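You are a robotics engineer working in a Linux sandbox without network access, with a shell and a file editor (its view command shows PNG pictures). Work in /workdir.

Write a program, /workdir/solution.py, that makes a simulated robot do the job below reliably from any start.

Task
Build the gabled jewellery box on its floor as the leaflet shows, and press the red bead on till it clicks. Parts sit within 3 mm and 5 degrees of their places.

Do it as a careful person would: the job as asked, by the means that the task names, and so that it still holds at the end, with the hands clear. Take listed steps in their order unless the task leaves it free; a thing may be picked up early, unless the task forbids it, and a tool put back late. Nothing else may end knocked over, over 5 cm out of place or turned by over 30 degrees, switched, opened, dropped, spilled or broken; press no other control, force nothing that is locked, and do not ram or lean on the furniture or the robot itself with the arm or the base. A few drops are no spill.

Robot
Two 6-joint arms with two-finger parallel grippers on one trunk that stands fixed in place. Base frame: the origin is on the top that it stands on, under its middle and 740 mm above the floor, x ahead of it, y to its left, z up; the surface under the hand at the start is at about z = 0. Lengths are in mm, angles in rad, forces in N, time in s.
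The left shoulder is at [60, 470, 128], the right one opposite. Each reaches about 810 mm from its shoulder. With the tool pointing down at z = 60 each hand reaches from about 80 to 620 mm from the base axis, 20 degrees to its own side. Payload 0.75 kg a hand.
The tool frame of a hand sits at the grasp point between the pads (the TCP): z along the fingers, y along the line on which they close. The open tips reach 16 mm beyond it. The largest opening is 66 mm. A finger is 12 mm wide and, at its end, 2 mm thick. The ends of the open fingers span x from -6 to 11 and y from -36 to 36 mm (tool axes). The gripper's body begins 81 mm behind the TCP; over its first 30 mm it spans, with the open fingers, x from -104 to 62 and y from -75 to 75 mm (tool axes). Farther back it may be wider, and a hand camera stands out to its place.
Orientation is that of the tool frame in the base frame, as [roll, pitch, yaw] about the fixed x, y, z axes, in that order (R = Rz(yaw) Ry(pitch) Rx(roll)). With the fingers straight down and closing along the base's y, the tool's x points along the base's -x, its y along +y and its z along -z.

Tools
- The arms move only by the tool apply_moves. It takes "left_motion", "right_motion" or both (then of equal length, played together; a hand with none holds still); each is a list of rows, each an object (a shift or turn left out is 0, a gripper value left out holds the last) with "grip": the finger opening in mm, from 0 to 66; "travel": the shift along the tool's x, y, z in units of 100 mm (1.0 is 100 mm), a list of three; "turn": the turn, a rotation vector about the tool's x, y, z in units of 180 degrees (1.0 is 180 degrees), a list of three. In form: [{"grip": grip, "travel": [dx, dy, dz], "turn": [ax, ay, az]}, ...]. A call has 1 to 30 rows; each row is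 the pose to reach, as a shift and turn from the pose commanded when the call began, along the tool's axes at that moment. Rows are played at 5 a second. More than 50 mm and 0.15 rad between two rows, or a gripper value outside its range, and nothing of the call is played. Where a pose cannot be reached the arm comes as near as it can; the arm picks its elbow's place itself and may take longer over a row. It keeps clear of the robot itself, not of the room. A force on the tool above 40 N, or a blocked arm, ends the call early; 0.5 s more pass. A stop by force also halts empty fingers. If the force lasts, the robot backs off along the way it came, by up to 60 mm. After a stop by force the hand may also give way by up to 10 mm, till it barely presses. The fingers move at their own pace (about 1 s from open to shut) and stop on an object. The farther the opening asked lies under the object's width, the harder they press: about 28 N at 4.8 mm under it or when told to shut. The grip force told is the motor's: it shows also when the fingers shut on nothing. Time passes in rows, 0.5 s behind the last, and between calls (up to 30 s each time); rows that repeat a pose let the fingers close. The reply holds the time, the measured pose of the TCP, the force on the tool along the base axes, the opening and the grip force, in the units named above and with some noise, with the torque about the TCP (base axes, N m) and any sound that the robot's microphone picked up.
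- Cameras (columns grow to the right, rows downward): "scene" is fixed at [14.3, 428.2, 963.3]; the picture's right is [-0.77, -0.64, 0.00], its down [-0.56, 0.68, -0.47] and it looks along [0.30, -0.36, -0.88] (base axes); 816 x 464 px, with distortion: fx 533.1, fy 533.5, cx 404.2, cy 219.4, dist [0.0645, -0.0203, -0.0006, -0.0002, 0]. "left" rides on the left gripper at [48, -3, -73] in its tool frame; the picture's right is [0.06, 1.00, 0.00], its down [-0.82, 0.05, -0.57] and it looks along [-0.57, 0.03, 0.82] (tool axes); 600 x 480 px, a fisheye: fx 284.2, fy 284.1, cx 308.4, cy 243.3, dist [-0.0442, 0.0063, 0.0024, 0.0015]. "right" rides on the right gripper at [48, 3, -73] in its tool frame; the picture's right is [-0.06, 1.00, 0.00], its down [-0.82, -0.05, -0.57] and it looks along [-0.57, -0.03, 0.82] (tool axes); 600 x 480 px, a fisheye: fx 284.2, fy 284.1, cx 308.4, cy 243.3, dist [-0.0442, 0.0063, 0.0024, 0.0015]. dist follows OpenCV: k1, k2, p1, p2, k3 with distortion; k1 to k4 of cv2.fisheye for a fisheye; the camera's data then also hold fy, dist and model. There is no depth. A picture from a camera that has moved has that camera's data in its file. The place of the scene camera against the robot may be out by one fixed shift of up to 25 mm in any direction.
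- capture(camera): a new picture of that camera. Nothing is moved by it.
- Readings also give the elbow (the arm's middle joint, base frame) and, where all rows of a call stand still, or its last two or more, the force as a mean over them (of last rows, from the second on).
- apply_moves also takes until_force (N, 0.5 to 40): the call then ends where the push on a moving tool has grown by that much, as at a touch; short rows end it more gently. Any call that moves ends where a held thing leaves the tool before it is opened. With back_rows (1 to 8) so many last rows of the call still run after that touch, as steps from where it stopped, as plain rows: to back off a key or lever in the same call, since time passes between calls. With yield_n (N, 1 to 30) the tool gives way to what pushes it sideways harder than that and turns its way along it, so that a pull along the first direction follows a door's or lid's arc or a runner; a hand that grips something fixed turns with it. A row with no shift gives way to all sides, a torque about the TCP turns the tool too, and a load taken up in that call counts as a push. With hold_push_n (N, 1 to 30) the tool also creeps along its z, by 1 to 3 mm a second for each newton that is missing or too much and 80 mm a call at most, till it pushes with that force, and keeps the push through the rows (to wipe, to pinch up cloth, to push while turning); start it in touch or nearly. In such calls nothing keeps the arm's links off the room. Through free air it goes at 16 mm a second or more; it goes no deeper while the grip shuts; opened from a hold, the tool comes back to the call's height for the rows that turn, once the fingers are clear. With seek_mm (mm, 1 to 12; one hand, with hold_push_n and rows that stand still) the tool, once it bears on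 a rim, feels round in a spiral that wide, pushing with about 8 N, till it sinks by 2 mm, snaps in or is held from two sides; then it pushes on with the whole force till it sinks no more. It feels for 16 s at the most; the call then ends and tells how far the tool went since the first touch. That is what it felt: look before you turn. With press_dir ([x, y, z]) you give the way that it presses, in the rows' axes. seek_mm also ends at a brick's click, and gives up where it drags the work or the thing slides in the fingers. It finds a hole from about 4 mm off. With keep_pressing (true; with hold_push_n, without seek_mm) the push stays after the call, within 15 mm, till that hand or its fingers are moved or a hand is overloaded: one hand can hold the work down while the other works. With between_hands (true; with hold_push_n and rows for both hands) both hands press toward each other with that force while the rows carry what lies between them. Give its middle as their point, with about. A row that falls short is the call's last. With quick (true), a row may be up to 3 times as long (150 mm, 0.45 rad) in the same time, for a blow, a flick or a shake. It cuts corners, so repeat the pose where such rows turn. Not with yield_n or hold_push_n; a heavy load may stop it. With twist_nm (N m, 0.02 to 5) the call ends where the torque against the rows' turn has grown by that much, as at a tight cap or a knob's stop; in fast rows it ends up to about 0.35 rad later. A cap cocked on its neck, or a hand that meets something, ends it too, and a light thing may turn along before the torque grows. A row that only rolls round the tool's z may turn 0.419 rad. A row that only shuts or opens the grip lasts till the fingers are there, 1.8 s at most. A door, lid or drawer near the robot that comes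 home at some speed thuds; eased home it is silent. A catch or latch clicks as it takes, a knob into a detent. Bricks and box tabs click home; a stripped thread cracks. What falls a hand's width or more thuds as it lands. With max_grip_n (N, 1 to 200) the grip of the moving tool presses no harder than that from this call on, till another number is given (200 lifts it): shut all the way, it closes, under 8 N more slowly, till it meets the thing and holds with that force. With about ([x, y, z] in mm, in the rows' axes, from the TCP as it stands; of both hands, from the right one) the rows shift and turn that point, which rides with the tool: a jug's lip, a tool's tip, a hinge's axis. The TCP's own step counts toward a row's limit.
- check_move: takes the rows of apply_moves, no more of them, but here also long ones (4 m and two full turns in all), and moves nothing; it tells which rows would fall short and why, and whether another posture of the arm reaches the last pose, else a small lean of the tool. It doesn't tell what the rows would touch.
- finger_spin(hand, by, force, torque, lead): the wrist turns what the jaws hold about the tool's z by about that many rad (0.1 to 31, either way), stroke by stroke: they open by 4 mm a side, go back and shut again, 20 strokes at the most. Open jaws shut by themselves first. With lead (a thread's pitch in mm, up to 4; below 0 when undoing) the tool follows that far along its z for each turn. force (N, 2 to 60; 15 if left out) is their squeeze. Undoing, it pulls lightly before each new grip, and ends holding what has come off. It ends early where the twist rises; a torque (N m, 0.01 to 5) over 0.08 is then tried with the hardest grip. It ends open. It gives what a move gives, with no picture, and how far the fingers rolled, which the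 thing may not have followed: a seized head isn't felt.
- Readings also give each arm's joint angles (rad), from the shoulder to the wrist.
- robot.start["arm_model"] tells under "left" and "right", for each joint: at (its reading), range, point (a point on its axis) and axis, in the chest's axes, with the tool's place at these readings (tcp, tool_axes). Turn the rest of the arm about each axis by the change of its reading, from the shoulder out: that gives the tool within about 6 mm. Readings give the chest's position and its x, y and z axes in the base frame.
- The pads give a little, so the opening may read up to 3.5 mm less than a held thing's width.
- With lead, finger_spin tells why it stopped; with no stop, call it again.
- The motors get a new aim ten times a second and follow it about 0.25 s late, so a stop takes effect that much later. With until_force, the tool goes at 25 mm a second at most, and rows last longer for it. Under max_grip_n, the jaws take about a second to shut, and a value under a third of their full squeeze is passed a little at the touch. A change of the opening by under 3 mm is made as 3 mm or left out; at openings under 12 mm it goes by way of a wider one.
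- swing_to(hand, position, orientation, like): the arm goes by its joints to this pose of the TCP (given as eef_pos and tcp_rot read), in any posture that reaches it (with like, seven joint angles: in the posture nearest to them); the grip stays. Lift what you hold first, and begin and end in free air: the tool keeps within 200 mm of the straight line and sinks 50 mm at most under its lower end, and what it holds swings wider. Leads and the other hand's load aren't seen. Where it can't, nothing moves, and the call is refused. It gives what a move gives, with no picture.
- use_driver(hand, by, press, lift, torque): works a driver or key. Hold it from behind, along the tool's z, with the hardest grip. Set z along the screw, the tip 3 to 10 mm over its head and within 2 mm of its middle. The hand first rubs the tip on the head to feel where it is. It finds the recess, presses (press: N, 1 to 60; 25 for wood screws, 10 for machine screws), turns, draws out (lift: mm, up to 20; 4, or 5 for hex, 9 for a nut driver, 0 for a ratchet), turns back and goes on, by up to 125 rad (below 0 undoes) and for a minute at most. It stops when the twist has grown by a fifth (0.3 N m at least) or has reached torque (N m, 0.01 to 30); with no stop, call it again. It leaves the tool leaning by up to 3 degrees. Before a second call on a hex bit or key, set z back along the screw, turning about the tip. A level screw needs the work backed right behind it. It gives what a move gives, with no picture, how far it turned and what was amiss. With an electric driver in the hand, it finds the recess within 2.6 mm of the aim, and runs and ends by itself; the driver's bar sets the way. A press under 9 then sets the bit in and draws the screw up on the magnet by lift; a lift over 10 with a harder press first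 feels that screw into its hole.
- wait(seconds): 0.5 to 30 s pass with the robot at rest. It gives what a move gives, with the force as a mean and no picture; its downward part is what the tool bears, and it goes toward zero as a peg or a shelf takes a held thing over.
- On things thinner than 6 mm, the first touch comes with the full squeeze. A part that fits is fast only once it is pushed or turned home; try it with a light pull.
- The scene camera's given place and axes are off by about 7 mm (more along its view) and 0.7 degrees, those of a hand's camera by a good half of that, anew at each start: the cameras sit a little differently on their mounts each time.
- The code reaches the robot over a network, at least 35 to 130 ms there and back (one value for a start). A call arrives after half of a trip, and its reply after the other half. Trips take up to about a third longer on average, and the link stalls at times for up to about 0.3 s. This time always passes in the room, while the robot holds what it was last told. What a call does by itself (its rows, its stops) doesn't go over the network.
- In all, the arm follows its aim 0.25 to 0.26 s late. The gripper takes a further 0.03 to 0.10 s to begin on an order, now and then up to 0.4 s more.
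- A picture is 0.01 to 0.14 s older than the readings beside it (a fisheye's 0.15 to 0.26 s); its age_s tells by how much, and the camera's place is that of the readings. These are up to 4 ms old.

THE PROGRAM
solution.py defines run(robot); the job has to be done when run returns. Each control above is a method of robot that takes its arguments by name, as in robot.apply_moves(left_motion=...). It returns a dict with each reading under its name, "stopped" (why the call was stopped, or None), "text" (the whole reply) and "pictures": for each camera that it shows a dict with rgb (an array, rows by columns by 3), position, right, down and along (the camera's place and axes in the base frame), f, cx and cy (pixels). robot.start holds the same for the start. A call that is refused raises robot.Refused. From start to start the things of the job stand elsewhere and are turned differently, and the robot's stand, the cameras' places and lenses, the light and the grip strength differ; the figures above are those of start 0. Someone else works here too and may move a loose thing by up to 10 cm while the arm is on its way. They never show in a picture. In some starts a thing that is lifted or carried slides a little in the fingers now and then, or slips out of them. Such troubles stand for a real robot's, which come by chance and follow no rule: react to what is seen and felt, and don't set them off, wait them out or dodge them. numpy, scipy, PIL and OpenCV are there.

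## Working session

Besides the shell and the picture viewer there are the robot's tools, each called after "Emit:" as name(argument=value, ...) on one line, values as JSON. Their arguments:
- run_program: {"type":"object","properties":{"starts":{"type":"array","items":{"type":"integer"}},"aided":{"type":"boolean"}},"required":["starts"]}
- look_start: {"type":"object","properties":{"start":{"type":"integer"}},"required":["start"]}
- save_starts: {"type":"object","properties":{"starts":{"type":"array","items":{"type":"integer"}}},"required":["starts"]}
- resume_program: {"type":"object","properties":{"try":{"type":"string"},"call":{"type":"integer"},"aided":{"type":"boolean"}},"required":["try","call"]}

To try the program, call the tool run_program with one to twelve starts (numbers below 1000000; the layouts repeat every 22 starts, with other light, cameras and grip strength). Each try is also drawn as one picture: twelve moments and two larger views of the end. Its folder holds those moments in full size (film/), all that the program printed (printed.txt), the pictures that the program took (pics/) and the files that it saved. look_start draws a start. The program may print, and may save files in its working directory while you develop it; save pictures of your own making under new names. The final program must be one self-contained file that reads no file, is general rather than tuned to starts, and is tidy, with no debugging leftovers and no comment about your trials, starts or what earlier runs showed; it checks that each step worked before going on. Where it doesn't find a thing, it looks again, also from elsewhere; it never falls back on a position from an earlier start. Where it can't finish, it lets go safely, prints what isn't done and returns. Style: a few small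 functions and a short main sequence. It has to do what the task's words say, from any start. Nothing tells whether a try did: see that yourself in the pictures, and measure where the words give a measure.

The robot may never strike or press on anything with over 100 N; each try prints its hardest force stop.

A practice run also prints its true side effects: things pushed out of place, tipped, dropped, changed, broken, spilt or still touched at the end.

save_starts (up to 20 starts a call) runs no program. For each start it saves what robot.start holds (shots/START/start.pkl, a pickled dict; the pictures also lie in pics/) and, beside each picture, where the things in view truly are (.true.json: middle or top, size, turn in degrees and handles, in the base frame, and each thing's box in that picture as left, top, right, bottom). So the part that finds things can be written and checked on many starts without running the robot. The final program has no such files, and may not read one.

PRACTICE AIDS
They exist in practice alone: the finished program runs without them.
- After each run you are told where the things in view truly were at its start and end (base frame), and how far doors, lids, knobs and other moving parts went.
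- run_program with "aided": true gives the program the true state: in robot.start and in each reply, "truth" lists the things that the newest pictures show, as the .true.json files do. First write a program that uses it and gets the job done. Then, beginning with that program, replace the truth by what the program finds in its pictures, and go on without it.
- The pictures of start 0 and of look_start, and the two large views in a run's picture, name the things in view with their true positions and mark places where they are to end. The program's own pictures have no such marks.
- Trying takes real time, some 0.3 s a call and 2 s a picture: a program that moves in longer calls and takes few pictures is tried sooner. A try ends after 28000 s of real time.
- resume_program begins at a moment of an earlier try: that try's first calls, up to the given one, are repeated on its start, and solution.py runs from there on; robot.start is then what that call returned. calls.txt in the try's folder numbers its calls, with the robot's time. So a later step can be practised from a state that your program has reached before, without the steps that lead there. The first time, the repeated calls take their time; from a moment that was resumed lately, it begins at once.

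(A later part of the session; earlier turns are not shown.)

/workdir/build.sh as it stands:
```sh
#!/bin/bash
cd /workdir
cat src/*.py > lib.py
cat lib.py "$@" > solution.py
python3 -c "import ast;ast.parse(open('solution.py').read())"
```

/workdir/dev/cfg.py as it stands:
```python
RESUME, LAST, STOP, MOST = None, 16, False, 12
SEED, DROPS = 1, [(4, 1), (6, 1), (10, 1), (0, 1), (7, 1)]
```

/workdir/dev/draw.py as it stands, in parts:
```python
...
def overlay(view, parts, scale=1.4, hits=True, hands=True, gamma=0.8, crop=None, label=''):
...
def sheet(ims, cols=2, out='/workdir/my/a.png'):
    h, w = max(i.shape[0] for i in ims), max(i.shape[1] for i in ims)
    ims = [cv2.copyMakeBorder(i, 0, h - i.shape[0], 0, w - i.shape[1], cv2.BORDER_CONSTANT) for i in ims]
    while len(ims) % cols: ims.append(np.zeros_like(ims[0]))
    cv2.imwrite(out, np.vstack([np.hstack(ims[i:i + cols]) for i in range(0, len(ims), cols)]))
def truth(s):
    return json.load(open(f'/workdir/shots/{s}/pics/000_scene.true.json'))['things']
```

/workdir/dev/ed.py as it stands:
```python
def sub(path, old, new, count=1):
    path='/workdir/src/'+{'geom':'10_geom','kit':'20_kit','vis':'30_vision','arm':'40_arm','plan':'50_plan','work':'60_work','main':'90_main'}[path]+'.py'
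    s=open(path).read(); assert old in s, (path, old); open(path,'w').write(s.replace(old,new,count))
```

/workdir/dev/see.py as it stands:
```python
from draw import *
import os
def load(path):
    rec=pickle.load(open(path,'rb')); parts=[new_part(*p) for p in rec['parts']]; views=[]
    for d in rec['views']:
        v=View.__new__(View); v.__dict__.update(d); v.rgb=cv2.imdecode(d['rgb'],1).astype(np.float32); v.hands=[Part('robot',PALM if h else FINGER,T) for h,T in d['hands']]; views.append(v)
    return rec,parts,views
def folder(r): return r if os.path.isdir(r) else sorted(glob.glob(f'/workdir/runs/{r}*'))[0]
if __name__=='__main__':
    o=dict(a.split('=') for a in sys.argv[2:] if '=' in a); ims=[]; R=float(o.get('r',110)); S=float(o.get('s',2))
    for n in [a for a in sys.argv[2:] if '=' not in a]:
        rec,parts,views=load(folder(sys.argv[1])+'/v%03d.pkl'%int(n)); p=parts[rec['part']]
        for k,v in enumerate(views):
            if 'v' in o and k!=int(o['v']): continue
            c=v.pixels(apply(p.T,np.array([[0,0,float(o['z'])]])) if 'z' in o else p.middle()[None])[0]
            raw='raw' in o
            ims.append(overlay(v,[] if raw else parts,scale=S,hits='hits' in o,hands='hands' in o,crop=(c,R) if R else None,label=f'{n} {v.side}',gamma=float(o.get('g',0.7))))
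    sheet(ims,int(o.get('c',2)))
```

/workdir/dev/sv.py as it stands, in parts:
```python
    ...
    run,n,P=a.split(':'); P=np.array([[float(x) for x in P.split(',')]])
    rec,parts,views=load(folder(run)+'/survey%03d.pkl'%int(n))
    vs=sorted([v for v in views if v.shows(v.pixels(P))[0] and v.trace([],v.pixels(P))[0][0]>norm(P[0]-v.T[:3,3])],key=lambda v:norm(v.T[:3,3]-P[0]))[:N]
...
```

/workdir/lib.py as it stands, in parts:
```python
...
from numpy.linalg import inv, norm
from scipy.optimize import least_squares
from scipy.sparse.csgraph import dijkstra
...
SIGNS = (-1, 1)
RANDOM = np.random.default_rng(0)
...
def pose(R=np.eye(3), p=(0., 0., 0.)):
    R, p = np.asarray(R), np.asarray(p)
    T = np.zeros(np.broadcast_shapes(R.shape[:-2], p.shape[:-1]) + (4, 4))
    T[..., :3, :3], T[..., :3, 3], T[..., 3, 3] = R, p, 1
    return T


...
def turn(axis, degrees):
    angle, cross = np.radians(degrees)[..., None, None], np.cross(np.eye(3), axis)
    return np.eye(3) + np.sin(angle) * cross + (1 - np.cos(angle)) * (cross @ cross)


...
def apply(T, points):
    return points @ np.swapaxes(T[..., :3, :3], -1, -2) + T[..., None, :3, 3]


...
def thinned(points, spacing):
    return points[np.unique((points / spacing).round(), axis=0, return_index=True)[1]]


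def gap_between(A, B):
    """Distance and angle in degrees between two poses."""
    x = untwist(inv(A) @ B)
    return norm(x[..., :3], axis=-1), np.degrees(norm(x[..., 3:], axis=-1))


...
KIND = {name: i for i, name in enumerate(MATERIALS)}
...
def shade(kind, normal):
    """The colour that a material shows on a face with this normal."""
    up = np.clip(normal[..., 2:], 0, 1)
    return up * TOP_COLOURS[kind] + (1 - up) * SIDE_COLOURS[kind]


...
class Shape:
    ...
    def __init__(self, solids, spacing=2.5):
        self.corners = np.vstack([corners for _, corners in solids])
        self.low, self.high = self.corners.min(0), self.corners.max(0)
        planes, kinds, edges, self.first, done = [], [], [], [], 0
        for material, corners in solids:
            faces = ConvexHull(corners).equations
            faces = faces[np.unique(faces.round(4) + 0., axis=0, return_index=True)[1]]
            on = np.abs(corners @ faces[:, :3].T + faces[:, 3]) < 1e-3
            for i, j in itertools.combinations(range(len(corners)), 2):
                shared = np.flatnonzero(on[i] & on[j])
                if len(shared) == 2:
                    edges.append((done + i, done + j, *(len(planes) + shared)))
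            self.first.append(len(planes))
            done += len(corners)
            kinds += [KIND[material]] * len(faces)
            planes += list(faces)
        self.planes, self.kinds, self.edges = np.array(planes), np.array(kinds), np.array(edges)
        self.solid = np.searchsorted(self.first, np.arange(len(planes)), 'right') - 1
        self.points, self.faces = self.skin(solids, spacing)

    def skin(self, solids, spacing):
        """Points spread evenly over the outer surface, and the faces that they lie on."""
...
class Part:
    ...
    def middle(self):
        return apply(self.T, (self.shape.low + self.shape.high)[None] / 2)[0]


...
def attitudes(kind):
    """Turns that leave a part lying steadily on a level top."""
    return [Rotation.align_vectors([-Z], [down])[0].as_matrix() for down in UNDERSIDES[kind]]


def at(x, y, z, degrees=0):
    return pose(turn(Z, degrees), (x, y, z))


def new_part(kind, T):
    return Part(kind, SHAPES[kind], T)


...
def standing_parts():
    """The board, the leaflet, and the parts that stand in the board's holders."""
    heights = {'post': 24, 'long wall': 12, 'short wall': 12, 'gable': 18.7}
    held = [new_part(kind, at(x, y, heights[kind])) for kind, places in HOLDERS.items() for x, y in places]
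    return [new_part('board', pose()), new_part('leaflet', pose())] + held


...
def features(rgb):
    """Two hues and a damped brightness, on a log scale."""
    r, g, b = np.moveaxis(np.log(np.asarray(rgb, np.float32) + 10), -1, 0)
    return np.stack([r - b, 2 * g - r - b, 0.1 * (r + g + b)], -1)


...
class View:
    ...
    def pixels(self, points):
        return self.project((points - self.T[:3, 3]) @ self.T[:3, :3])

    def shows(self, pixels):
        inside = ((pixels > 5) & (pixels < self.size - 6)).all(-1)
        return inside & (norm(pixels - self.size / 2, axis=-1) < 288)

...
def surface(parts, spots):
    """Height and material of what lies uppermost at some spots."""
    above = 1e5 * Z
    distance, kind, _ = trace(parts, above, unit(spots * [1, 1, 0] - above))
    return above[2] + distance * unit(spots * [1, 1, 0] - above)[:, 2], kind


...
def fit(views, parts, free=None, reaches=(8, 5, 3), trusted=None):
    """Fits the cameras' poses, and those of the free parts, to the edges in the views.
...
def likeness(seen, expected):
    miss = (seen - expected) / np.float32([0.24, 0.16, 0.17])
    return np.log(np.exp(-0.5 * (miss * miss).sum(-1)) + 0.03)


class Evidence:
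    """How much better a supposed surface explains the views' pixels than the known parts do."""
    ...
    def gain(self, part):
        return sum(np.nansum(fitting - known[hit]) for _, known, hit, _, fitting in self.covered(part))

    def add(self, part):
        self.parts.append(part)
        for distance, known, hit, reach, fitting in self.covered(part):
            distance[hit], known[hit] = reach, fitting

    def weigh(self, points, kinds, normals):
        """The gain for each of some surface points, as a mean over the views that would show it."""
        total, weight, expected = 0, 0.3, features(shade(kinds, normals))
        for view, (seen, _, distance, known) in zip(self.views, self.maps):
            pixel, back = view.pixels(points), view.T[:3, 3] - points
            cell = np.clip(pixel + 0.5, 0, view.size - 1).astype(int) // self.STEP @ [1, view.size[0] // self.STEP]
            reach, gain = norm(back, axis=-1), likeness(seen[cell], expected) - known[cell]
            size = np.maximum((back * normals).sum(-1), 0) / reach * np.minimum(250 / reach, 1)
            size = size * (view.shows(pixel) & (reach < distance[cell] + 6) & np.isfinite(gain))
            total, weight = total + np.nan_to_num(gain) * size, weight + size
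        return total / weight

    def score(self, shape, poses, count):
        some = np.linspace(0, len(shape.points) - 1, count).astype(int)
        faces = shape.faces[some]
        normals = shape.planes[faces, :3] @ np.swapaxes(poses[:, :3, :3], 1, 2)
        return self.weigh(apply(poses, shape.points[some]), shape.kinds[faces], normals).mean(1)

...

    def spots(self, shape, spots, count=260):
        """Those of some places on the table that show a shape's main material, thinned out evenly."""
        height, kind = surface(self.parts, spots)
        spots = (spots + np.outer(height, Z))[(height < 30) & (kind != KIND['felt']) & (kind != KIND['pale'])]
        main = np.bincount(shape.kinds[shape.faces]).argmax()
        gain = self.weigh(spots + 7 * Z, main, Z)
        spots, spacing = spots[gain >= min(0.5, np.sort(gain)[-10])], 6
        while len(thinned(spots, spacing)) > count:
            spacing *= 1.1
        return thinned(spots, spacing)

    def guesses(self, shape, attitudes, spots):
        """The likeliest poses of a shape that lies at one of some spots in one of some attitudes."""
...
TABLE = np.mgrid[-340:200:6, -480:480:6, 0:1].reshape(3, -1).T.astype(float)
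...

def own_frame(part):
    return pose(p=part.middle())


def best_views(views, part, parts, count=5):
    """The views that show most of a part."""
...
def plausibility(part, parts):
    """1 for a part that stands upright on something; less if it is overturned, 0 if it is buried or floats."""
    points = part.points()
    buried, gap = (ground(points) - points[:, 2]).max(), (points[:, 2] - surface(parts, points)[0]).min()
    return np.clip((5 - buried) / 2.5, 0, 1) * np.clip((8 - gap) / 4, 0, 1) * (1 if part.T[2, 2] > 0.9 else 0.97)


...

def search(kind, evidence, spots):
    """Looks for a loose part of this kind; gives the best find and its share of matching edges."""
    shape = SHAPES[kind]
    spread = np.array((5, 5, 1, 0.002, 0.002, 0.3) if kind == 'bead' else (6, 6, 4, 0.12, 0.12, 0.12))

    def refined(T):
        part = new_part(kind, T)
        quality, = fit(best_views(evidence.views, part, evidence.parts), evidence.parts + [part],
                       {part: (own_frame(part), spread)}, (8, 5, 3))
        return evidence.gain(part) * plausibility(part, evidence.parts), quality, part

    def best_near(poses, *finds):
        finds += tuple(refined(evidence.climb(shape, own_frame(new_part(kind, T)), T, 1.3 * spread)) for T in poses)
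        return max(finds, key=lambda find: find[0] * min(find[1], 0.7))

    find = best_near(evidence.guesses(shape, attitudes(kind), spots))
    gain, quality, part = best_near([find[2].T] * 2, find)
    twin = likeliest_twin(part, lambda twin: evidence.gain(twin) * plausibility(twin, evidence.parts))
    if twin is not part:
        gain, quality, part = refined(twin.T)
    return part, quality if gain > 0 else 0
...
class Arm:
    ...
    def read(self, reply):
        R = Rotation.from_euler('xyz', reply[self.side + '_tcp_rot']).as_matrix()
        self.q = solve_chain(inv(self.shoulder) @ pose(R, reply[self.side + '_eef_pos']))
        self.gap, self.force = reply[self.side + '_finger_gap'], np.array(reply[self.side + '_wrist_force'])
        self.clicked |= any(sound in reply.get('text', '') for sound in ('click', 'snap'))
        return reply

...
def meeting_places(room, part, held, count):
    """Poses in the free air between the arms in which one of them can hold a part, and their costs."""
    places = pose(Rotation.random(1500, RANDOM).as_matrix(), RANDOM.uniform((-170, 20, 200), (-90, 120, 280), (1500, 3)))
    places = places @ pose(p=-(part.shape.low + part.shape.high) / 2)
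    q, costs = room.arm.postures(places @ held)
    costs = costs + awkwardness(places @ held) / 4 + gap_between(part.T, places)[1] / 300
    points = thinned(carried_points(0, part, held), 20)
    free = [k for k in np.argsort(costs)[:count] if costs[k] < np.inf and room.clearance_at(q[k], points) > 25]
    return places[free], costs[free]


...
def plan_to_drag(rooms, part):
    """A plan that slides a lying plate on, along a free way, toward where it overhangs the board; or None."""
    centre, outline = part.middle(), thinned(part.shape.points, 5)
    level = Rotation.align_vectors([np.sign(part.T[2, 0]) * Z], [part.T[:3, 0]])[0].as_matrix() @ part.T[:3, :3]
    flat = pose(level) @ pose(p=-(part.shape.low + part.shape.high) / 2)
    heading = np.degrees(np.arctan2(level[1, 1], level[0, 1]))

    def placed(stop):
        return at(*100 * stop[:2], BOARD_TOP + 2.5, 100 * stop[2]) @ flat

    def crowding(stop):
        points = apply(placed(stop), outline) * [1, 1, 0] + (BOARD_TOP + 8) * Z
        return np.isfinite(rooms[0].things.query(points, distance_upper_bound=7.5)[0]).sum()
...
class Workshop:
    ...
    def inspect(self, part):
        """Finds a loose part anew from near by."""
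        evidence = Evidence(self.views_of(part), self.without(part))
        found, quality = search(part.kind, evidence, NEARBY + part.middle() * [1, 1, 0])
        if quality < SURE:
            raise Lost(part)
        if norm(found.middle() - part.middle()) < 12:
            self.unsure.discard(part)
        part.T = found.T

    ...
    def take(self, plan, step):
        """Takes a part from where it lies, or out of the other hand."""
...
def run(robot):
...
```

View /workdir/my/a.png

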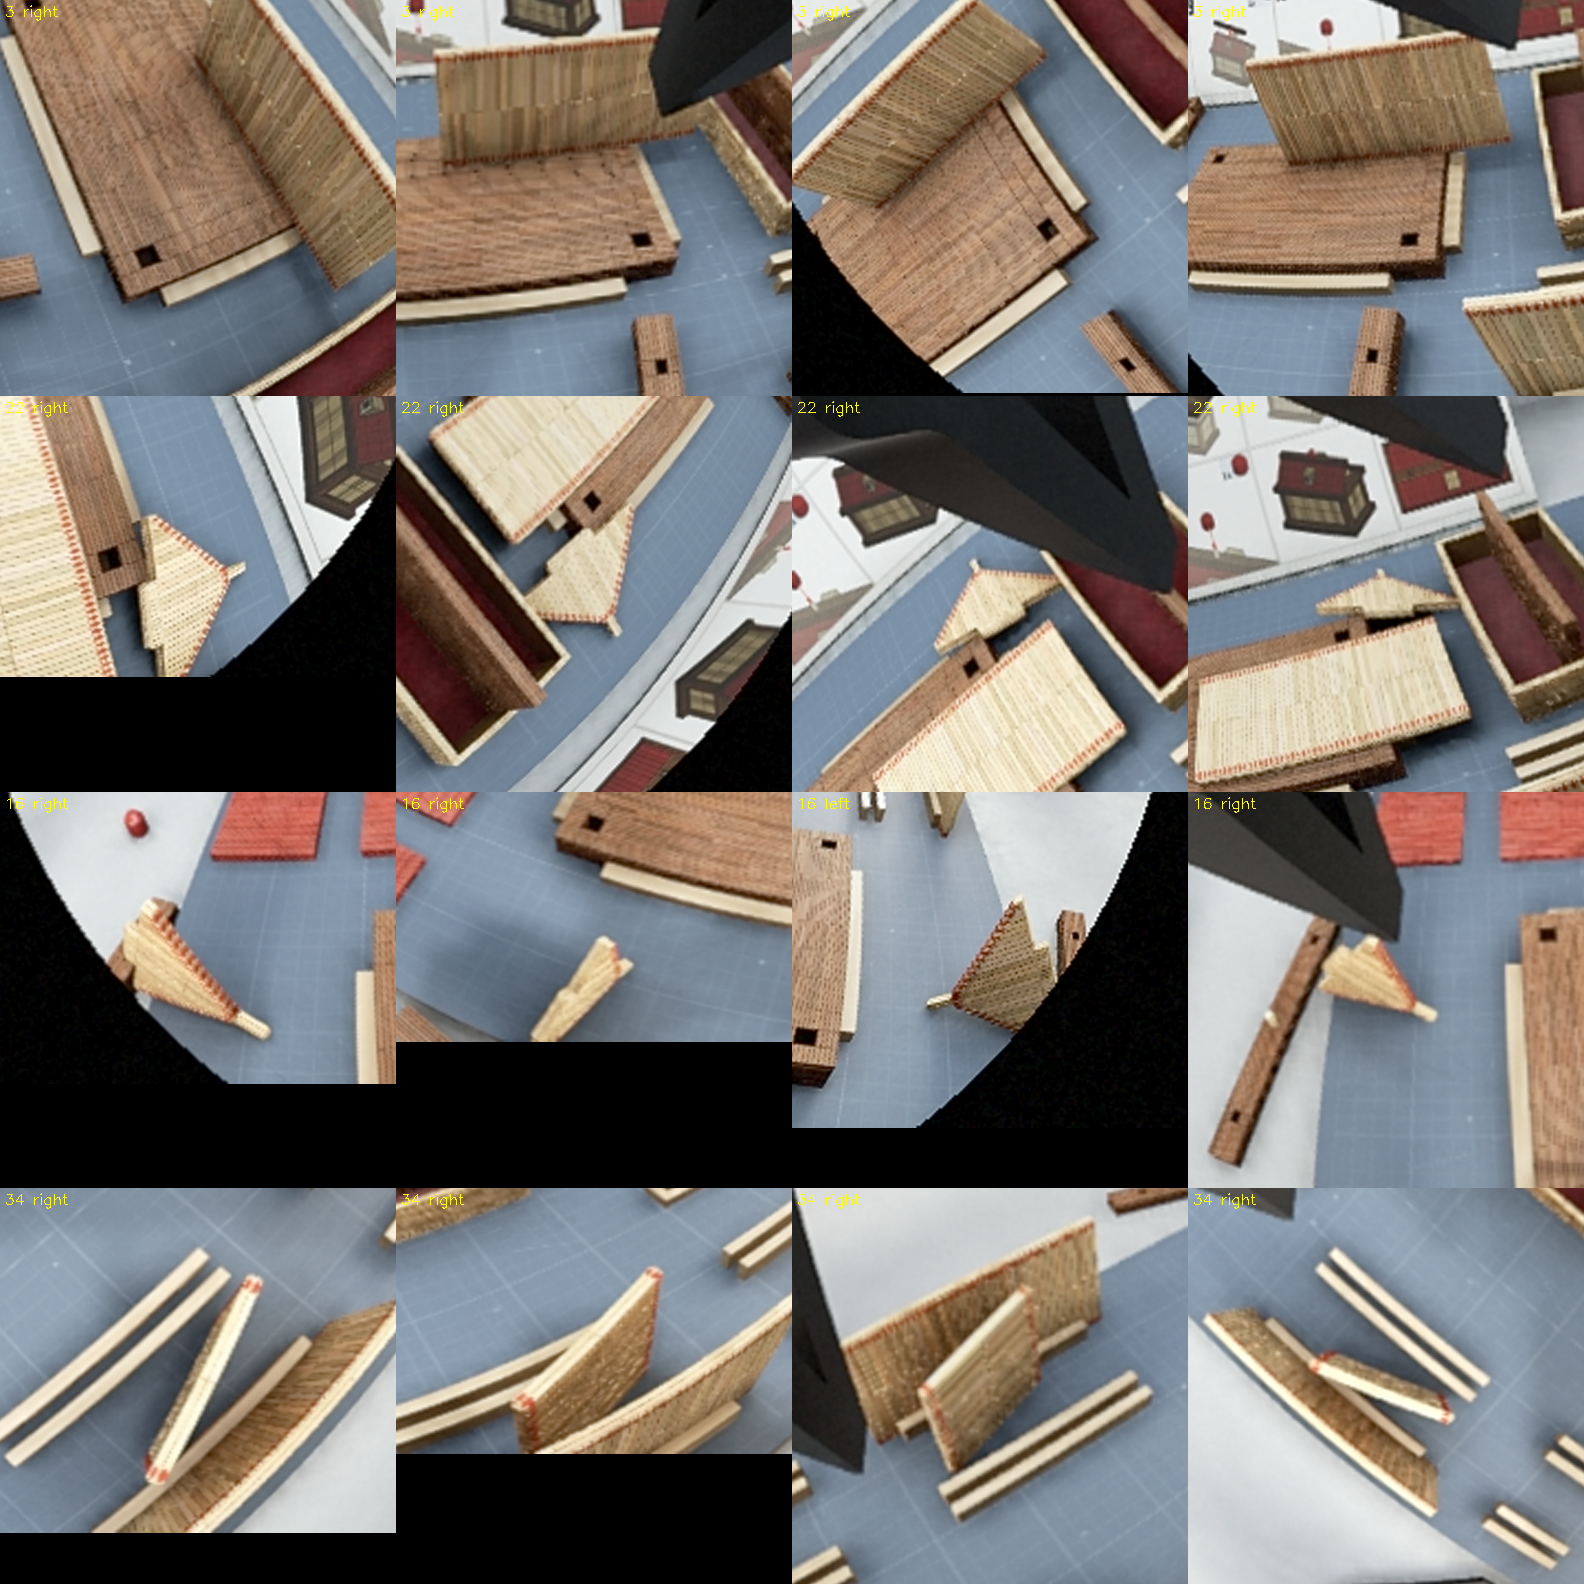

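```bash
cd /workdir/dev && export OMP_NUM_THREADS=1 && ls ../my/survey* | tr '\n' ' ' && cat > t19.py <<'E'
from see import *
import cProfile,pstats
rec,parts,views=load(folder('037_start4')+'/survey003.pkl'); known=[new_part(*p) for p in rec['before']]
t=time.time(); ev=Evidence(views,known); print(time.time()-t)
cProfile.run("search('long wall',ev,TABLE)",'/tmp/p'); pstats.Stats('/tmp/p').sort_stats('cumtime').print_stats(16)
E
python3 t19.py | cut -c1-130 | tail -26
```

```text
../my/survey0.pkl ../my/survey12.pkl ../my/survey13.pkl ../my/survey15.pkl ../my/survey16.pkl ../my/survey18.pkl ../my/survey4.pkl ../my/survey7.pkl Fri Jan  1 23:40:22 2027    /tmp/p

         564169 function calls in 9.977 seconds

   Ordered by: cumulative time
   List reduced from 247 to 16 due to restriction <16>

   ncalls  tottime  percall  cumtime  percall filename:lineno(function)
        1    0.000    0.000    9.977    9.977 {built-in method builtins.exec}
        1    0.000    0.000    9.976    9.976 <string>:1(<module>)
        1    0.000    0.000    9.976    9.976 /workdir/lib.py:736(search)
        2    0.000    0.000    9.445    4.722 /workdir/lib.py:747(best_near)
        7    0.000    0.000    9.445    1.349 /workdir/lib.py:748(<genexpr>)
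        5    0.000    0.000    6.745    1.349 /workdir/lib.py:741(refined)
        5    0.042    0.008    5.913    1.183 /workdir/lib.py:558(fit)
      225    0.287    0.001    5.507    0.024 /workdir/lib.py:459(trace)
     3492    1.186    0.000    5.196    0.001 /workdir/lib.py:167(cast)
       75    0.042    0.001    5.062    0.067 /workdir/lib.py:496(expected_edges)
      140    0.001    0.000    4.750    0.034 /workdir/lib.py:455(trace)
    24319    3.635    0.000    3.635    0.000 {method 'reduce' of 'numpy.ufunc' objects}
       42    0.445    0.011    2.984    0.071 /workdir/lib.py:652(weigh)
       41    0.008    0.000    2.950    0.072 /workdir/lib.py:664(score)
        5    0.005    0.001    2.699    0.540 /workdir/lib.py:670(climb)
     3016    1.468    0.000    1.468    0.000 {method 'reduceat' of 'numpy.ufunc' objects}
```

```bash
cd /workdir/dev && export OMP_NUM_THREADS=1 && python3 - <<'E'
from ed import sub
sub('geom','''from scipy.optimize''','''from scipy.ndimage import gaussian_filter
from scipy.optimize''')
sub('geom','''        self.points, self.faces = self.skin(solids, spacing)
''','''        self.points, self.faces = self.skin(solids, spacing)
        self.centred, self.material = pose(p=-(self.low + self.high) / 2), np.bincount(self.kinds[self.faces]).argmax()
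''')
sub('geom','''        return apply(self.T, (self.shape.low + self.shape.high)[None] / 2)[0]''','''        return (self.T @ inv(self.shape.centred))[:3, 3]''')
sub('plan','''places @ pose(p=-(part.shape.low + part.shape.high) / 2)''','''places @ part.shape.centred''')
sub('plan','''pose(level) @ pose(p=-(part.shape.low + part.shape.high) / 2)''','''pose(level) @ part.shape.centred''')
s=open('/workdir/src/30_vision.py').read()
a=s.index("    def weigh(self"); b=s.index("    def score(self")
s=s[:a]+'''    def sightings(self, points):
        """For each view: the colours at some points, how well the known parts explain them, and whether they are in sight."""
        for view, (seen, _, distance, known) in zip(self.views, self.maps):
            pixel, back = view.pixels(points), view.T[:3, 3] - points
            cell = np.clip(pixel + 0.5, 0, view.size - 1).astype(int) // self.STEP @ [1, view.size[0] // self.STEP]
            shown = view.shows(pixel) & (norm(back, axis=-1) < distance[cell] + 6) & np.isfinite(known[cell])
            yield seen[cell], np.nan_to_num(known[cell]), shown, back

    def weigh(self, points, kinds, normals):
        """The gain for each of some surface points, as a mean over the views that would show it."""
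        total, weight, expected = 0, 0.3, features(shade(kinds, normals))
        for seen, known, shown, back in self.sightings(points):
            reach = norm(back, axis=-1)
            size = shown * np.maximum((back * normals).sum(-1), 0) / reach * np.minimum(250 / reach, 1)
            total, weight = total + (likeness(seen, expected) - known) * size, weight + size
        return total / weight

    def haze(self, points, material):
        """The gain for each of some points if it lay within a material, whichever way that faces."""
        total, count, shades = np.zeros(len(points)), 2, features(shade(material, np.outer((0, 0.4, 1), Z)))
        for seen, known, shown, _ in self.sightings(points):
            total[shown] += np.max([likeness(seen[shown], each) for each in shades], 0) - known[shown]
            count = count + shown
        return total / count

'''+s[b:]
a=s.index("    def spots(self"); b=s.index("def own_frame")
s=s[:a]+'''    def likeliest(self, shape, poses, count):
        """The best few of some poses of a shape, each unlike the others."""
        scores, middles, found = self.score(shape, poses, 40), poses @ inv(shape.centred), []
        for _ in range(count):
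            found.append(poses[scores.argmax()])
            away, turned = gap_between(middles[scores.argmax()], middles)
            scores[(away < 20) & (turned < 50)] = -np.inf
        return found

    def lying(self, shape, attitudes, region):
        """The likeliest poses of a shape that lies on a level top in one of some attitudes."""
        spots = grid(region * [1, 1, 0], 3 if np.ptp(region[:, 0]) < 100 else 6).reshape(-1, 3)
        height, kind = surface(self.parts, spots)
        spots = (spots + np.outer(height, Z))[(height < 30) & (kind != KIND['felt']) & (kind != KIND['pale'])]
        spots, found = best_spread(spots, self.weigh(spots + 7 * Z, shape.material, Z)), []
        for attitude, count in zip(attitudes if len(spots) else [], (3, 2, 2, 2)):
            turns = pose(turn(Z, np.arange(0, 360, 15)) @ attitude) @ shape.centred
            poses = pose(p=spots - apply(turns[0], shape.corners)[:, 2].min() * Z)[:, None] @ turns
            found += self.likeliest(shape, poses.reshape(-1, 4, 4), count)
        return found

    def leaning(self, shape, region):
        """The likeliest poses of a shape that is turned in any way."""
        cell, radius = 6, norm(shape.high - shape.low) / 2 + 6
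        cells = grid(region + np.outer(SIGNS, [radius] * 3), cell)
        points, haze = cells.reshape(-1, 3), np.full(cells.shape[:3], -3.)
        space = ((cells > TABLE[0] - [50, 50, 0]) & (cells < TABLE[1] + 50)).all(-1)
        haze[space] = self.haze(cells[space], shape.material)
        within = ((region[0] <= points) & (points <= region[1])).all(1)
        middles = best_spread(points[within], gaussian_filter(np.maximum(haze, 0), radius / 60).ravel()[within])
        turns = pose(Rotation.random(2000, RANDOM).as_matrix()) @ shape.centred
        strides = np.array(haze.strides) // haze.itemsize
        offsets = (apply(turns, RANDOM.choice(shape.points, 40)) / cell).round().astype(int) @ strides
        scores = np.array([haze.take(offsets + k).mean(1) for k in ((middles - points[0]) / cell).round().astype(int) @ strides])
        i, k = np.unravel_index(np.argsort(-scores, None)[:3000], scores.shape)
        return self.likeliest(shape, pose(p=middles[i]) @ turns[k], 5)


TABLE = np.array([(-340, -480, 0), (240, 480, 190)])
NEARBY = np.outer(SIGNS, (18, 18, 18))


def grid(region, spacing):
    return np.stack(np.meshgrid(*[np.arange(a, b + 1, spacing) for a, b in region.T], indexing='ij'), -1).astype(float)


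def best_spread(points, gains, count=260):
    """Those of some points that have a good gain, thinned out evenly."""
    points, spacing = points[gains >= min(0.5, np.sort(gains)[-30:].min(initial=1))], 6
    while len(thinned(points, spacing)) > count:
        spacing *= 1.1
    return thinned(points, spacing)


'''+s[b:]
s=s.replace('def search(kind, evidence, spots):','def search(kind, evidence, region):')
s=s.replace('''    find = best_near(evidence.guesses(shape, attitudes(kind), spots))
''','''    find = best_near(evidence.lying(shape, attitudes(kind), region) + evidence.leaning(shape, region))
''')
open('/workdir/src/30_vision.py','w').write(s)
sub('work',"NEARBY + part.middle() * [1, 1, 0]","NEARBY + part.middle()")
E
cd .. && ./build.sh dev/cfg.py dev/hook.py && cd dev && cat > t17.py <<'E'
"""offline search on saved surveys: t17.py run:n:kind ..."""
from see import *
import lib
CASES='037_start4:3:long_wall 037_start4:5:long_wall 037_start4:14:long_wall 037_start4:16:short_wall 037_start4:22:gable 037_start4:23:gable 037_start4:34:post 037_start4:36:post 037_start4:40:short_wall 037_start13:3:long_wall 037_start13:9:short_wall 037_start13:15:gable 037_start13:17:gable 037_start13:17:long_wall 037_start13:28:post 037_start13:34:short_wall 037_start13:36:short_wall'.split()
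def case(a):
    run,n,kind=a.split(':'); kind=kind.replace('_',' '); rec,parts,views=load(folder(run)+'/survey%03d.pkl'%int(n))
    known=[new_part(*p) for p in rec['before']]
    return rec,known,views,kind
if __name__=='__main__':
  ims=[]; args=sys.argv[1:]
  if args and args[0].isdigit(): args=CASES[int(args[0]):int(args[1])]
  for a in args or CASES:
    rec,known,views,kind=case(a); t0=time.time(); ev=Evidence(views,known); t1=time.time()
    p,q=search(kind,ev,TABLE)
    print(a,'found',p.middle().round(),p.T[2,:3],'q%.2f g%.0f pl%.2f'%(q,ev.gain(p),plausibility(p,known)),'%.0f+%.0fs'%(t1-t0,time.time()-t1),flush=True)
    for v in best_views(views,p,known,2): ims.append(overlay(v,[p],scale=1.5,hits=False,hands=False,crop=(v.pixels(p.middle()[None])[0],90),label=a[4:],gamma=0.7))
  sheet(ims,6,'/workdir/my/%s.png'%os.environ.get('OUT','a'))
E
(OUT=a python3 t17.py 0 9 > /tmp/o1 2>&1 &  OUT=b python3 t17.py 9 20 > /tmp/o2 2>&1; wait); cat /tmp/o1 /tmp/o2
```

```text
037_start4:3:long_wall found [ 32. -61.  66.] [ 0.01  0.   -1.  ] q0.79 g14833 pl0.97 4+24s
037_start4:5:long_wall found [ 31. -60.  72.] [-0.3  -0.08  0.95] q0.31 g8202 pl0.82 4+23s
037_start4:14:long_wall found [ 35. -66.  77.] [ 0.35 -0.42 -0.84] q0.33 g10869 pl0.97 4+23s
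037_start4:16:short_wall found [  84. -245.   32.] [-0.89  0.46 -0.01] q0.81 g7524 pl0.97 4+25s
037_start4:22:gable found [-28. -92.  34.] [-0.98 -0.14 -0.17] q0.18 g6827 pl0.97 4+24s
037_start4:23:gable found [-30. -45.  40.] [ 0.91  0.23 -0.35] q0.13 g4630 pl0.97 4+21s
037_start4:34:post found [-100. -483.   16.] [ 0.59 -0.81  0.03] q0.35 g941 pl0.88 4+37s
037_start4:36:post found [193. 296.   7.] [ 1.    0.01 -0.05] q0.79 g1450 pl0.75 4+37s
037_start4:40:short_wall found [-13. -52.  41.] [ 0.99 -0.05 -0.14] q0.38 g11540 pl0.97 4+19s
037_start13:3:long_wall found [ 87. -66.  42.] [-0.94 -0.35 -0.02] q0.72 g24970 pl0.97 5+24s
037_start13:9:short_wall found [ -80. -219.   27.] [-1.   -0.01 -0.  ] q0.77 g9655 pl0.97 5+23s
037_start13:15:gable found [-146.   54.   32.] [-0.27 -0.72 -0.64] q0.30 g2218 pl0.97 5+23s
037_start13:17:gable found [-138.   53.   47.] [ 0.12 -0.18  0.98] q0.29 g2568 pl1.00 4+21s
037_start13:17:long_wall found [-136. -205.   49.] [ 0.09  0.   -1.  ] q0.80 g8167 pl0.97 5+22s
037_start13:28:post found [-15. 293.  26.] [-0.09 -1.    0.  ] q0.86 g5186 pl0.97 5+40s
037_start13:34:short_wall found [-136. -243.   51.] [ 0.1   1.   -0.01] q0.70 g5627 pl0.97 4+22s
037_start13:36:short_wall found [-106. -219.   47.] [-0.01  1.   -0.01] q0.76 g3989 pl0.97 5+23s
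```

```bash
cd /workdir/dev && python3 -c "
import cv2,numpy as np
a=cv2.imread('/workdir/my/a.png');b=cv2.imread('/workdir/my/b.png');cv2.imwrite('/workdir/my/c.png',np.vstack([a,b]))"
```

```text
(no output)
```

View /workdir/my/c.png

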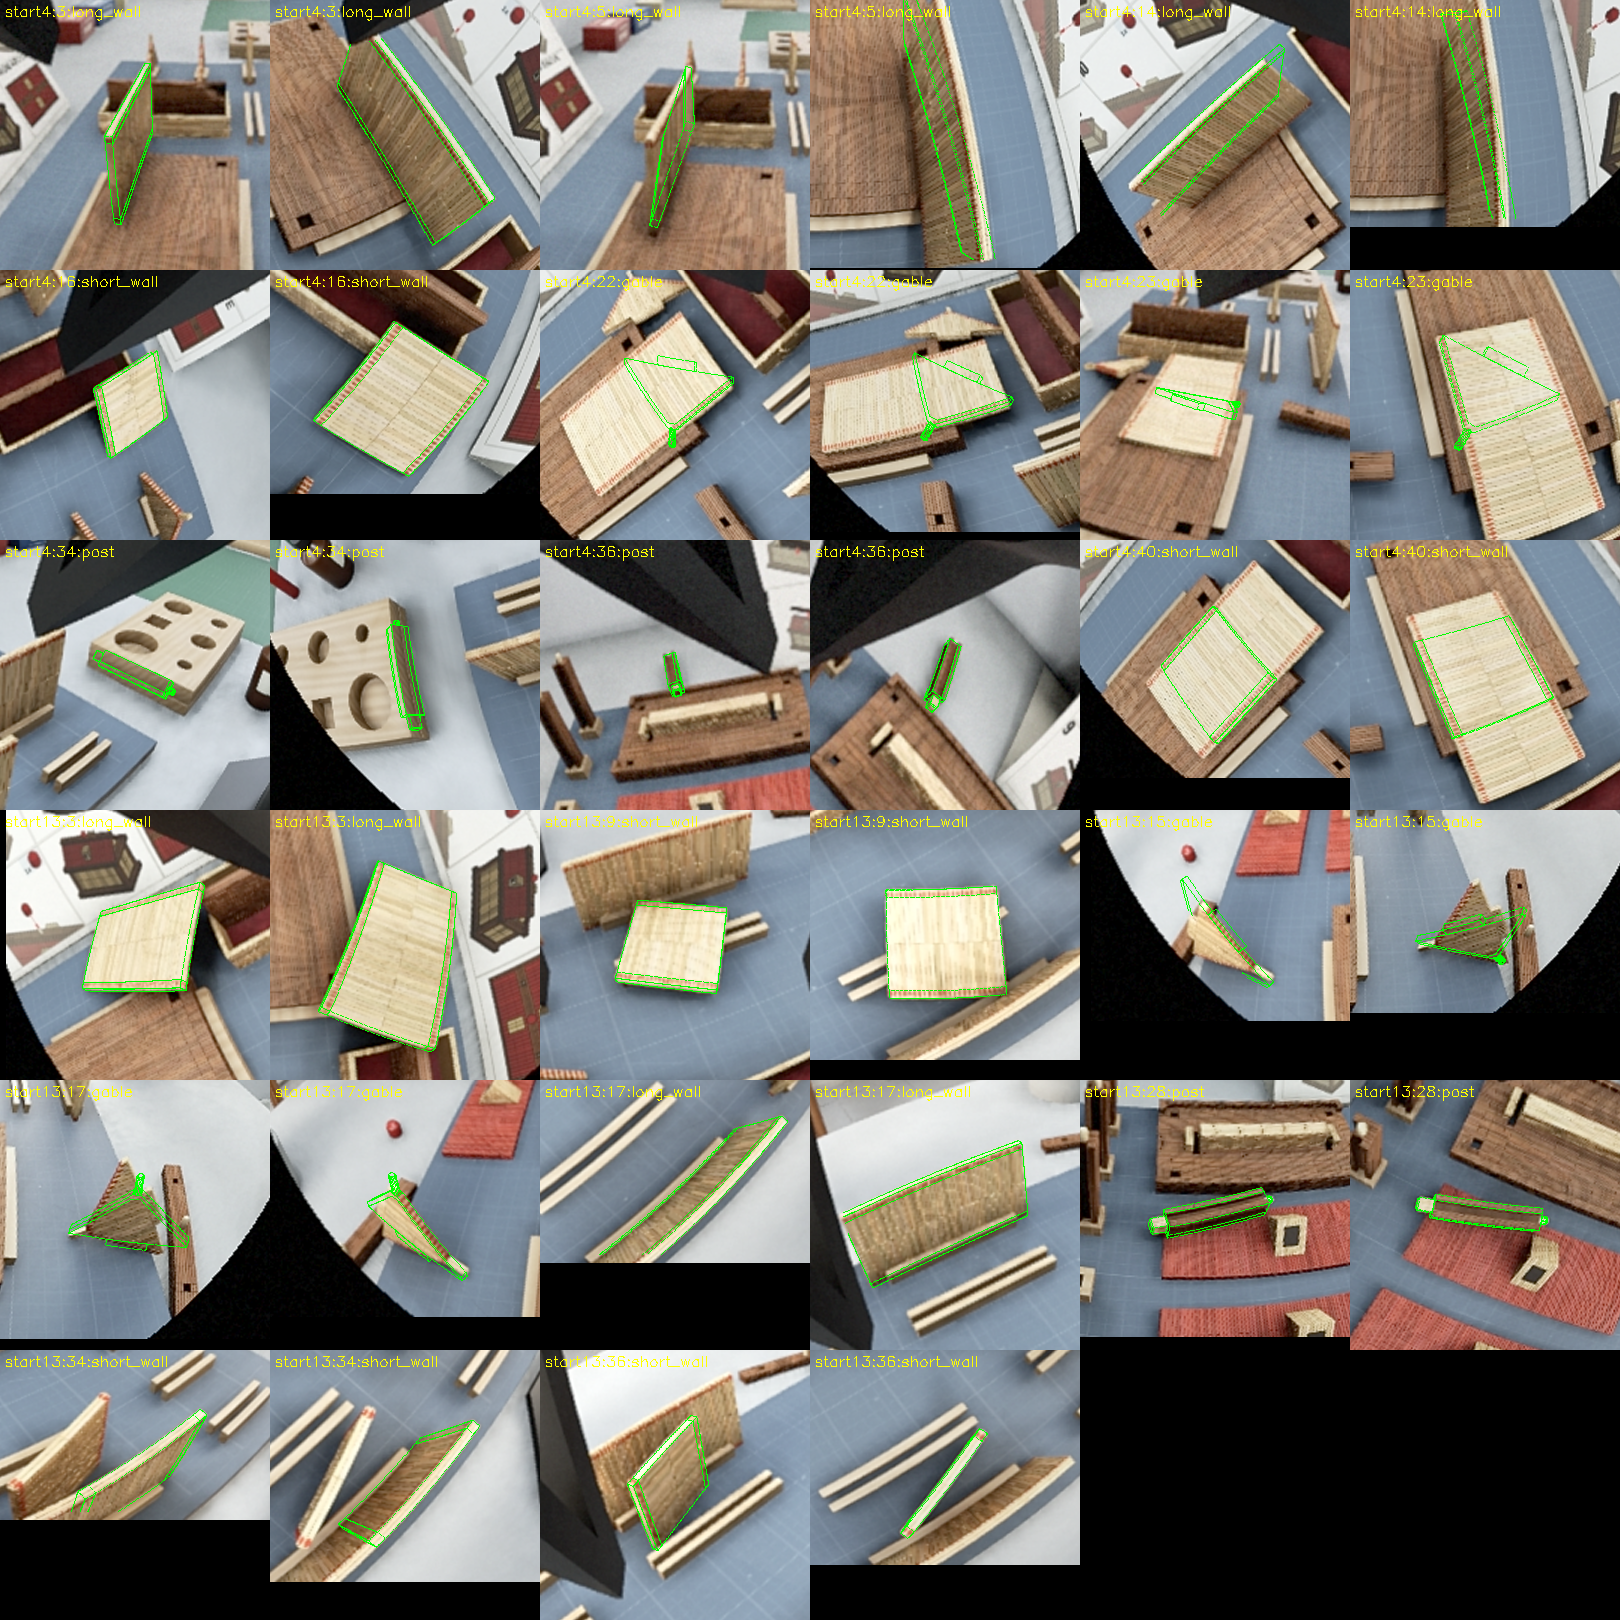

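```bash
cd /workdir/dev && export OMP_NUM_THREADS=1 && python3 - <<'E'
from ed import sub
sub('vis','''        """The gain for each of some surface points, as a mean over the views that would show it."""
        total, weight, expected = 0, 0.3, features(shade(kinds, normals))
        for seen, known, shown, back in self.sightings(points):
            reach = norm(back, axis=-1)
            size = shown * np.maximum((back * normals).sum(-1), 0) / reach * np.minimum(250 / reach, 1)
            total, weight = total + (likeness(seen, expected) - known) * size, weight + size
        return total / weight
''','''        """The gain for each of some surface points, summed over the views by how large they would show it."""
        total, expected = 0, features(shade(kinds, normals))
        for seen, known, shown, back in self.sightings(points):
            reach = norm(back, axis=-1)
            size = shown * np.maximum((back * normals).sum(-1), 0) / reach * np.minimum(250 / reach, 1)
            total = total + (likeness(seen, expected) - known) * size
        return total
''')
sub('vis','''self.weigh(spots + 7 * Z, shape.material, Z)''','''self.haze(spots + 7 * Z, shape.material)''')
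sub('vis','''        some = np.linspace(0, len(shape.points) - 1, count).astype(int)
''','''        some = shape.spread[:count]
''')
sub('geom','''        self.centred, self.material =''','''        self.spread = farthest_first(self.points, 200)
        self.centred, self.material =''')
sub('geom','''def gap_between(''','''def farthest_first(points, count):
    """Indices of some points, each as far as can be from those before it."""
    order, gaps = [], np.full(len(points), np.inf)
    for _ in range(count):
        order.append(gaps.argmax())
        gaps = np.minimum(gaps, norm(points - points[order[-1]], axis=1))
    return order


def gap_between(''')
s=open('t17.py').read()
s=s.replace("""    known=[new_part(*p) for p in rec['before']]
""","""    known=[new_part(*p) for p in rec['before']]
    if 'start4' in run and int(n)>=16 and run[:3]=='037': known.append(new_part('long wall',EXTRA[int(n)>=22]))
    if run=='037_start13' and int(n)>=17 and kind!='long wall': known.append(new_part('long wall',at(-133,-205,12)@pose(turn(Y,-4.5))))
""").replace("def case(a):","EXTRA=pickle.load(open('/workdir/my/extra.pkl','rb')) if os.path.exists('/workdir/my/extra.pkl') else None\ndef case(a):")
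open('t17.py','w').write(s)
E
cd .. && ./build.sh dev/cfg.py dev/hook.py && cd dev && python3 - <<'E'
from see import *
out=[]
for n in (16,22):
    rec,parts,views=load(folder('037_start4')+'/survey%03d.pkl'%n); known=[new_part(*p) for p in rec['before']]
    p,q=search('long wall',Evidence(views,known),TABLE); print(p.middle(),p.T[2,:3],q); out.append(p.T)
pickle.dump(out,open('/workdir/my/extra.pkl','wb'))
E
(OUT=a python3 t17.py 0 9 > /tmp/o1 2>&1 &  OUT=b python3 t17.py 9 20 > /tmp/o2 2>&1; wait); cat /tmp/o1 /tmp/o2
```

```text
[ 31.85 -61.48  65.44] [-0.01  0.    1.  ] 0.8025851938895417
[ -9.31 -61.32  31.18] [ 1.    0.01 -0.  ] 0.7920110192837465
037_start4:3:long_wall found [ 32. -62.  66.] [-0.01  0.    1.  ] q0.79 g14851 pl1.00 3+15s
037_start4:5:long_wall found [ 32. -62.  66.] [ 0.01 -0.    1.  ] q0.81 g15235 pl1.00 3+14s
037_start4:14:long_wall found [ 32. -62.  66.] [-0.  0.  1.] q0.80 g19599 pl1.00 3+15s
037_start4:16:short_wall found [  84. -245.   32.] [-0.89  0.46 -0.01] q0.82 g7526 pl0.97 3+15s
037_start4:22:gable found [  81. -110.   21.] [ 0.95 -0.24 -0.22] q0.40 g4810 pl0.97 2+14s
037_start4:23:gable found [  83. -109.   19.] [-0.95  0.23 -0.21] q0.43 g4455 pl0.97 2+13s
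037_start4:34:post found [ -92. -482.   16.] [ 0.74 -0.67 -0.  ] q0.50 g1026 pl0.77 2+22s
037_start4:36:post found [193. 296.   7.] [ 1.   -0.   -0.04] q0.78 g1435 pl0.90 2+20s
037_start4:40:short_wall found [-182.   63.   16.] [-0.98  0.18 -0.13] q0.89 g8448 pl0.97 2+13s
037_start13:3:long_wall found [ 87. -67.  43.] [-0.94 -0.35 -0.01] q0.74 g24957 pl0.97 3+14s
037_start13:9:short_wall found [ -80. -219.   27.] [ 1.    0.01 -0.  ] q0.77 g9650 pl0.97 3+14s
037_start13:15:gable found [-130.   45.   32.] [ 0.05  0.79 -0.61] q0.73 g3738 pl0.97 3+14s
037_start13:17:gable found [-129.   45.   33.] [-0.04 -0.79 -0.61] q0.67 g4087 pl0.97 3+13s
037_start13:17:long_wall found [-136. -205.   49.] [-0.09  0.    1.  ] q0.80 g8199 pl1.00 3+13s
037_start13:28:post found [-16. 293.  25.] [-0.01 -1.   -0.  ] q0.89 g5260 pl0.97 3+23s
037_start13:34:short_wall found [-106. -219.   48.] [-0.  1.  0.] q0.86 g4111 pl0.97 2+12s
037_start13:36:short_wall found [-106. -219.   48.] [-0.    1.   -0.01] q0.87 g3360 pl0.97 3+14s
```

```bash
cd /workdir/dev && export OMP_NUM_THREADS=1 && python3 - <<'E'
from ed import sub
sub('vis','(-340, -480, 0), (240, 480, 190)','(-340, -410, 0), (240, 480, 190)')
E
cd .. && ./build.sh dev/cfg.py dev/hook.py && cd dev && (python3 t17.py 037_start4:34:post & python3 - <<'E'
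from t17 import *
rec,known,views,kind=case('037_start4:22:gable'); ev=Evidence(views,known); p,q=search(kind,ev,TABLE); print(q)
vs=best_views(views,p,known); print(fit(vs,known+[p],{p:(own_frame(p),np.array((6,6,4,.1,.1,.1)))},(5,3)))
sheet([overlay(v,[p],scale=5,hands=False,crop=(v.pixels(p.middle()[None])[0],50),gamma=0.8) for v in vs],3,'/workdir/my/b.png')
E
wait)
```

```text
0.40404040404040403
[np.float64(0.40752351097178685)]
037_start4:34:post found [194. 297.   6.] [-1.    0.01  0.03] q0.50 g448 pl0.66 2+21s
```

View /workdir/my/b.png

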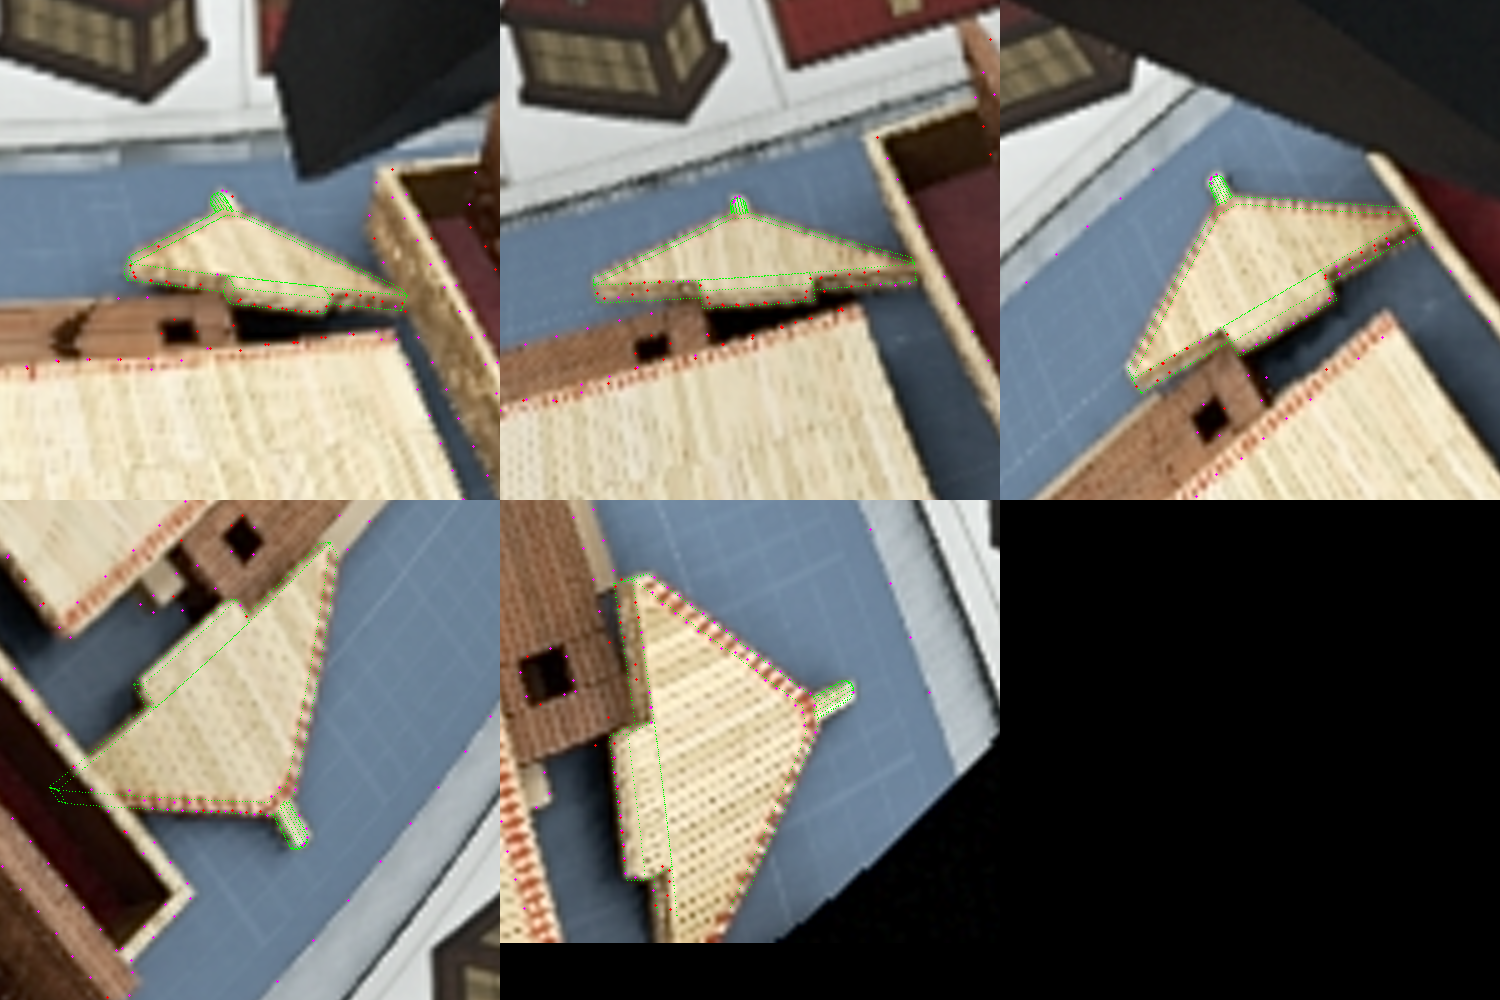

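```bash
cd /workdir/dev && export OMP_NUM_THREADS=1 && cat > t4.py <<'E'
from see import *
import re
for a in sys.argv[1:]:
    path=f'/workdir/my/survey{a}.pkl' if a.isdigit() else sorted(glob.glob(folder(a)+'/survey*.pkl'))[0]; s=int(re.findall(r'\d+',a)[-1])%22
    rec,parts,views=load(path)
    tr=truth(s); off=np.array([[t['centre'][0]-95,-70,0] for t in tr if 'post' in t['name']]).max(0)
    line=f'{s}'; t0=time.time(); ev=Evidence(views,standing_parts())
    for kind in ('frame','insert','panel','panel','beam','bead'):
        p,q=search(kind,ev,TABLE); g=ev.gain(p); ev.add(p)
        t=min((t for t in tr if t['name'].endswith(kind)),key=lambda t:norm(t['centre']-off-p.middle()))
        yaw=np.degrees(np.arctan2(p.T[1,0],p.T[0,0]))-90
        line+=f" | {kind[:4]} q{q:.2f} e{norm(t['centre']-off-p.middle()):.1f} y{(yaw-t['yaw']+180)%360-180:.0f} t{np.degrees(np.arccos(p.T[2,2])):.0f}/{t['tilt']:.0f}"
    print(line,'%.0fs'%(time.time()-t0),flush=True)
E
(python3 t4.py 0 12 15 16 030_start1 030_start2 > /tmp/o1 2>&1 & python3 t4.py 18 7 030_start3 030_start5 030_start6 030_start12 > /tmp/o2 2>&1; wait); cat /tmp/o1 /tmp/o2
```

```text
Still running in the background as job /tmp/bash_jobs.1000/ee517c2dd189 (pid 9133).
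```

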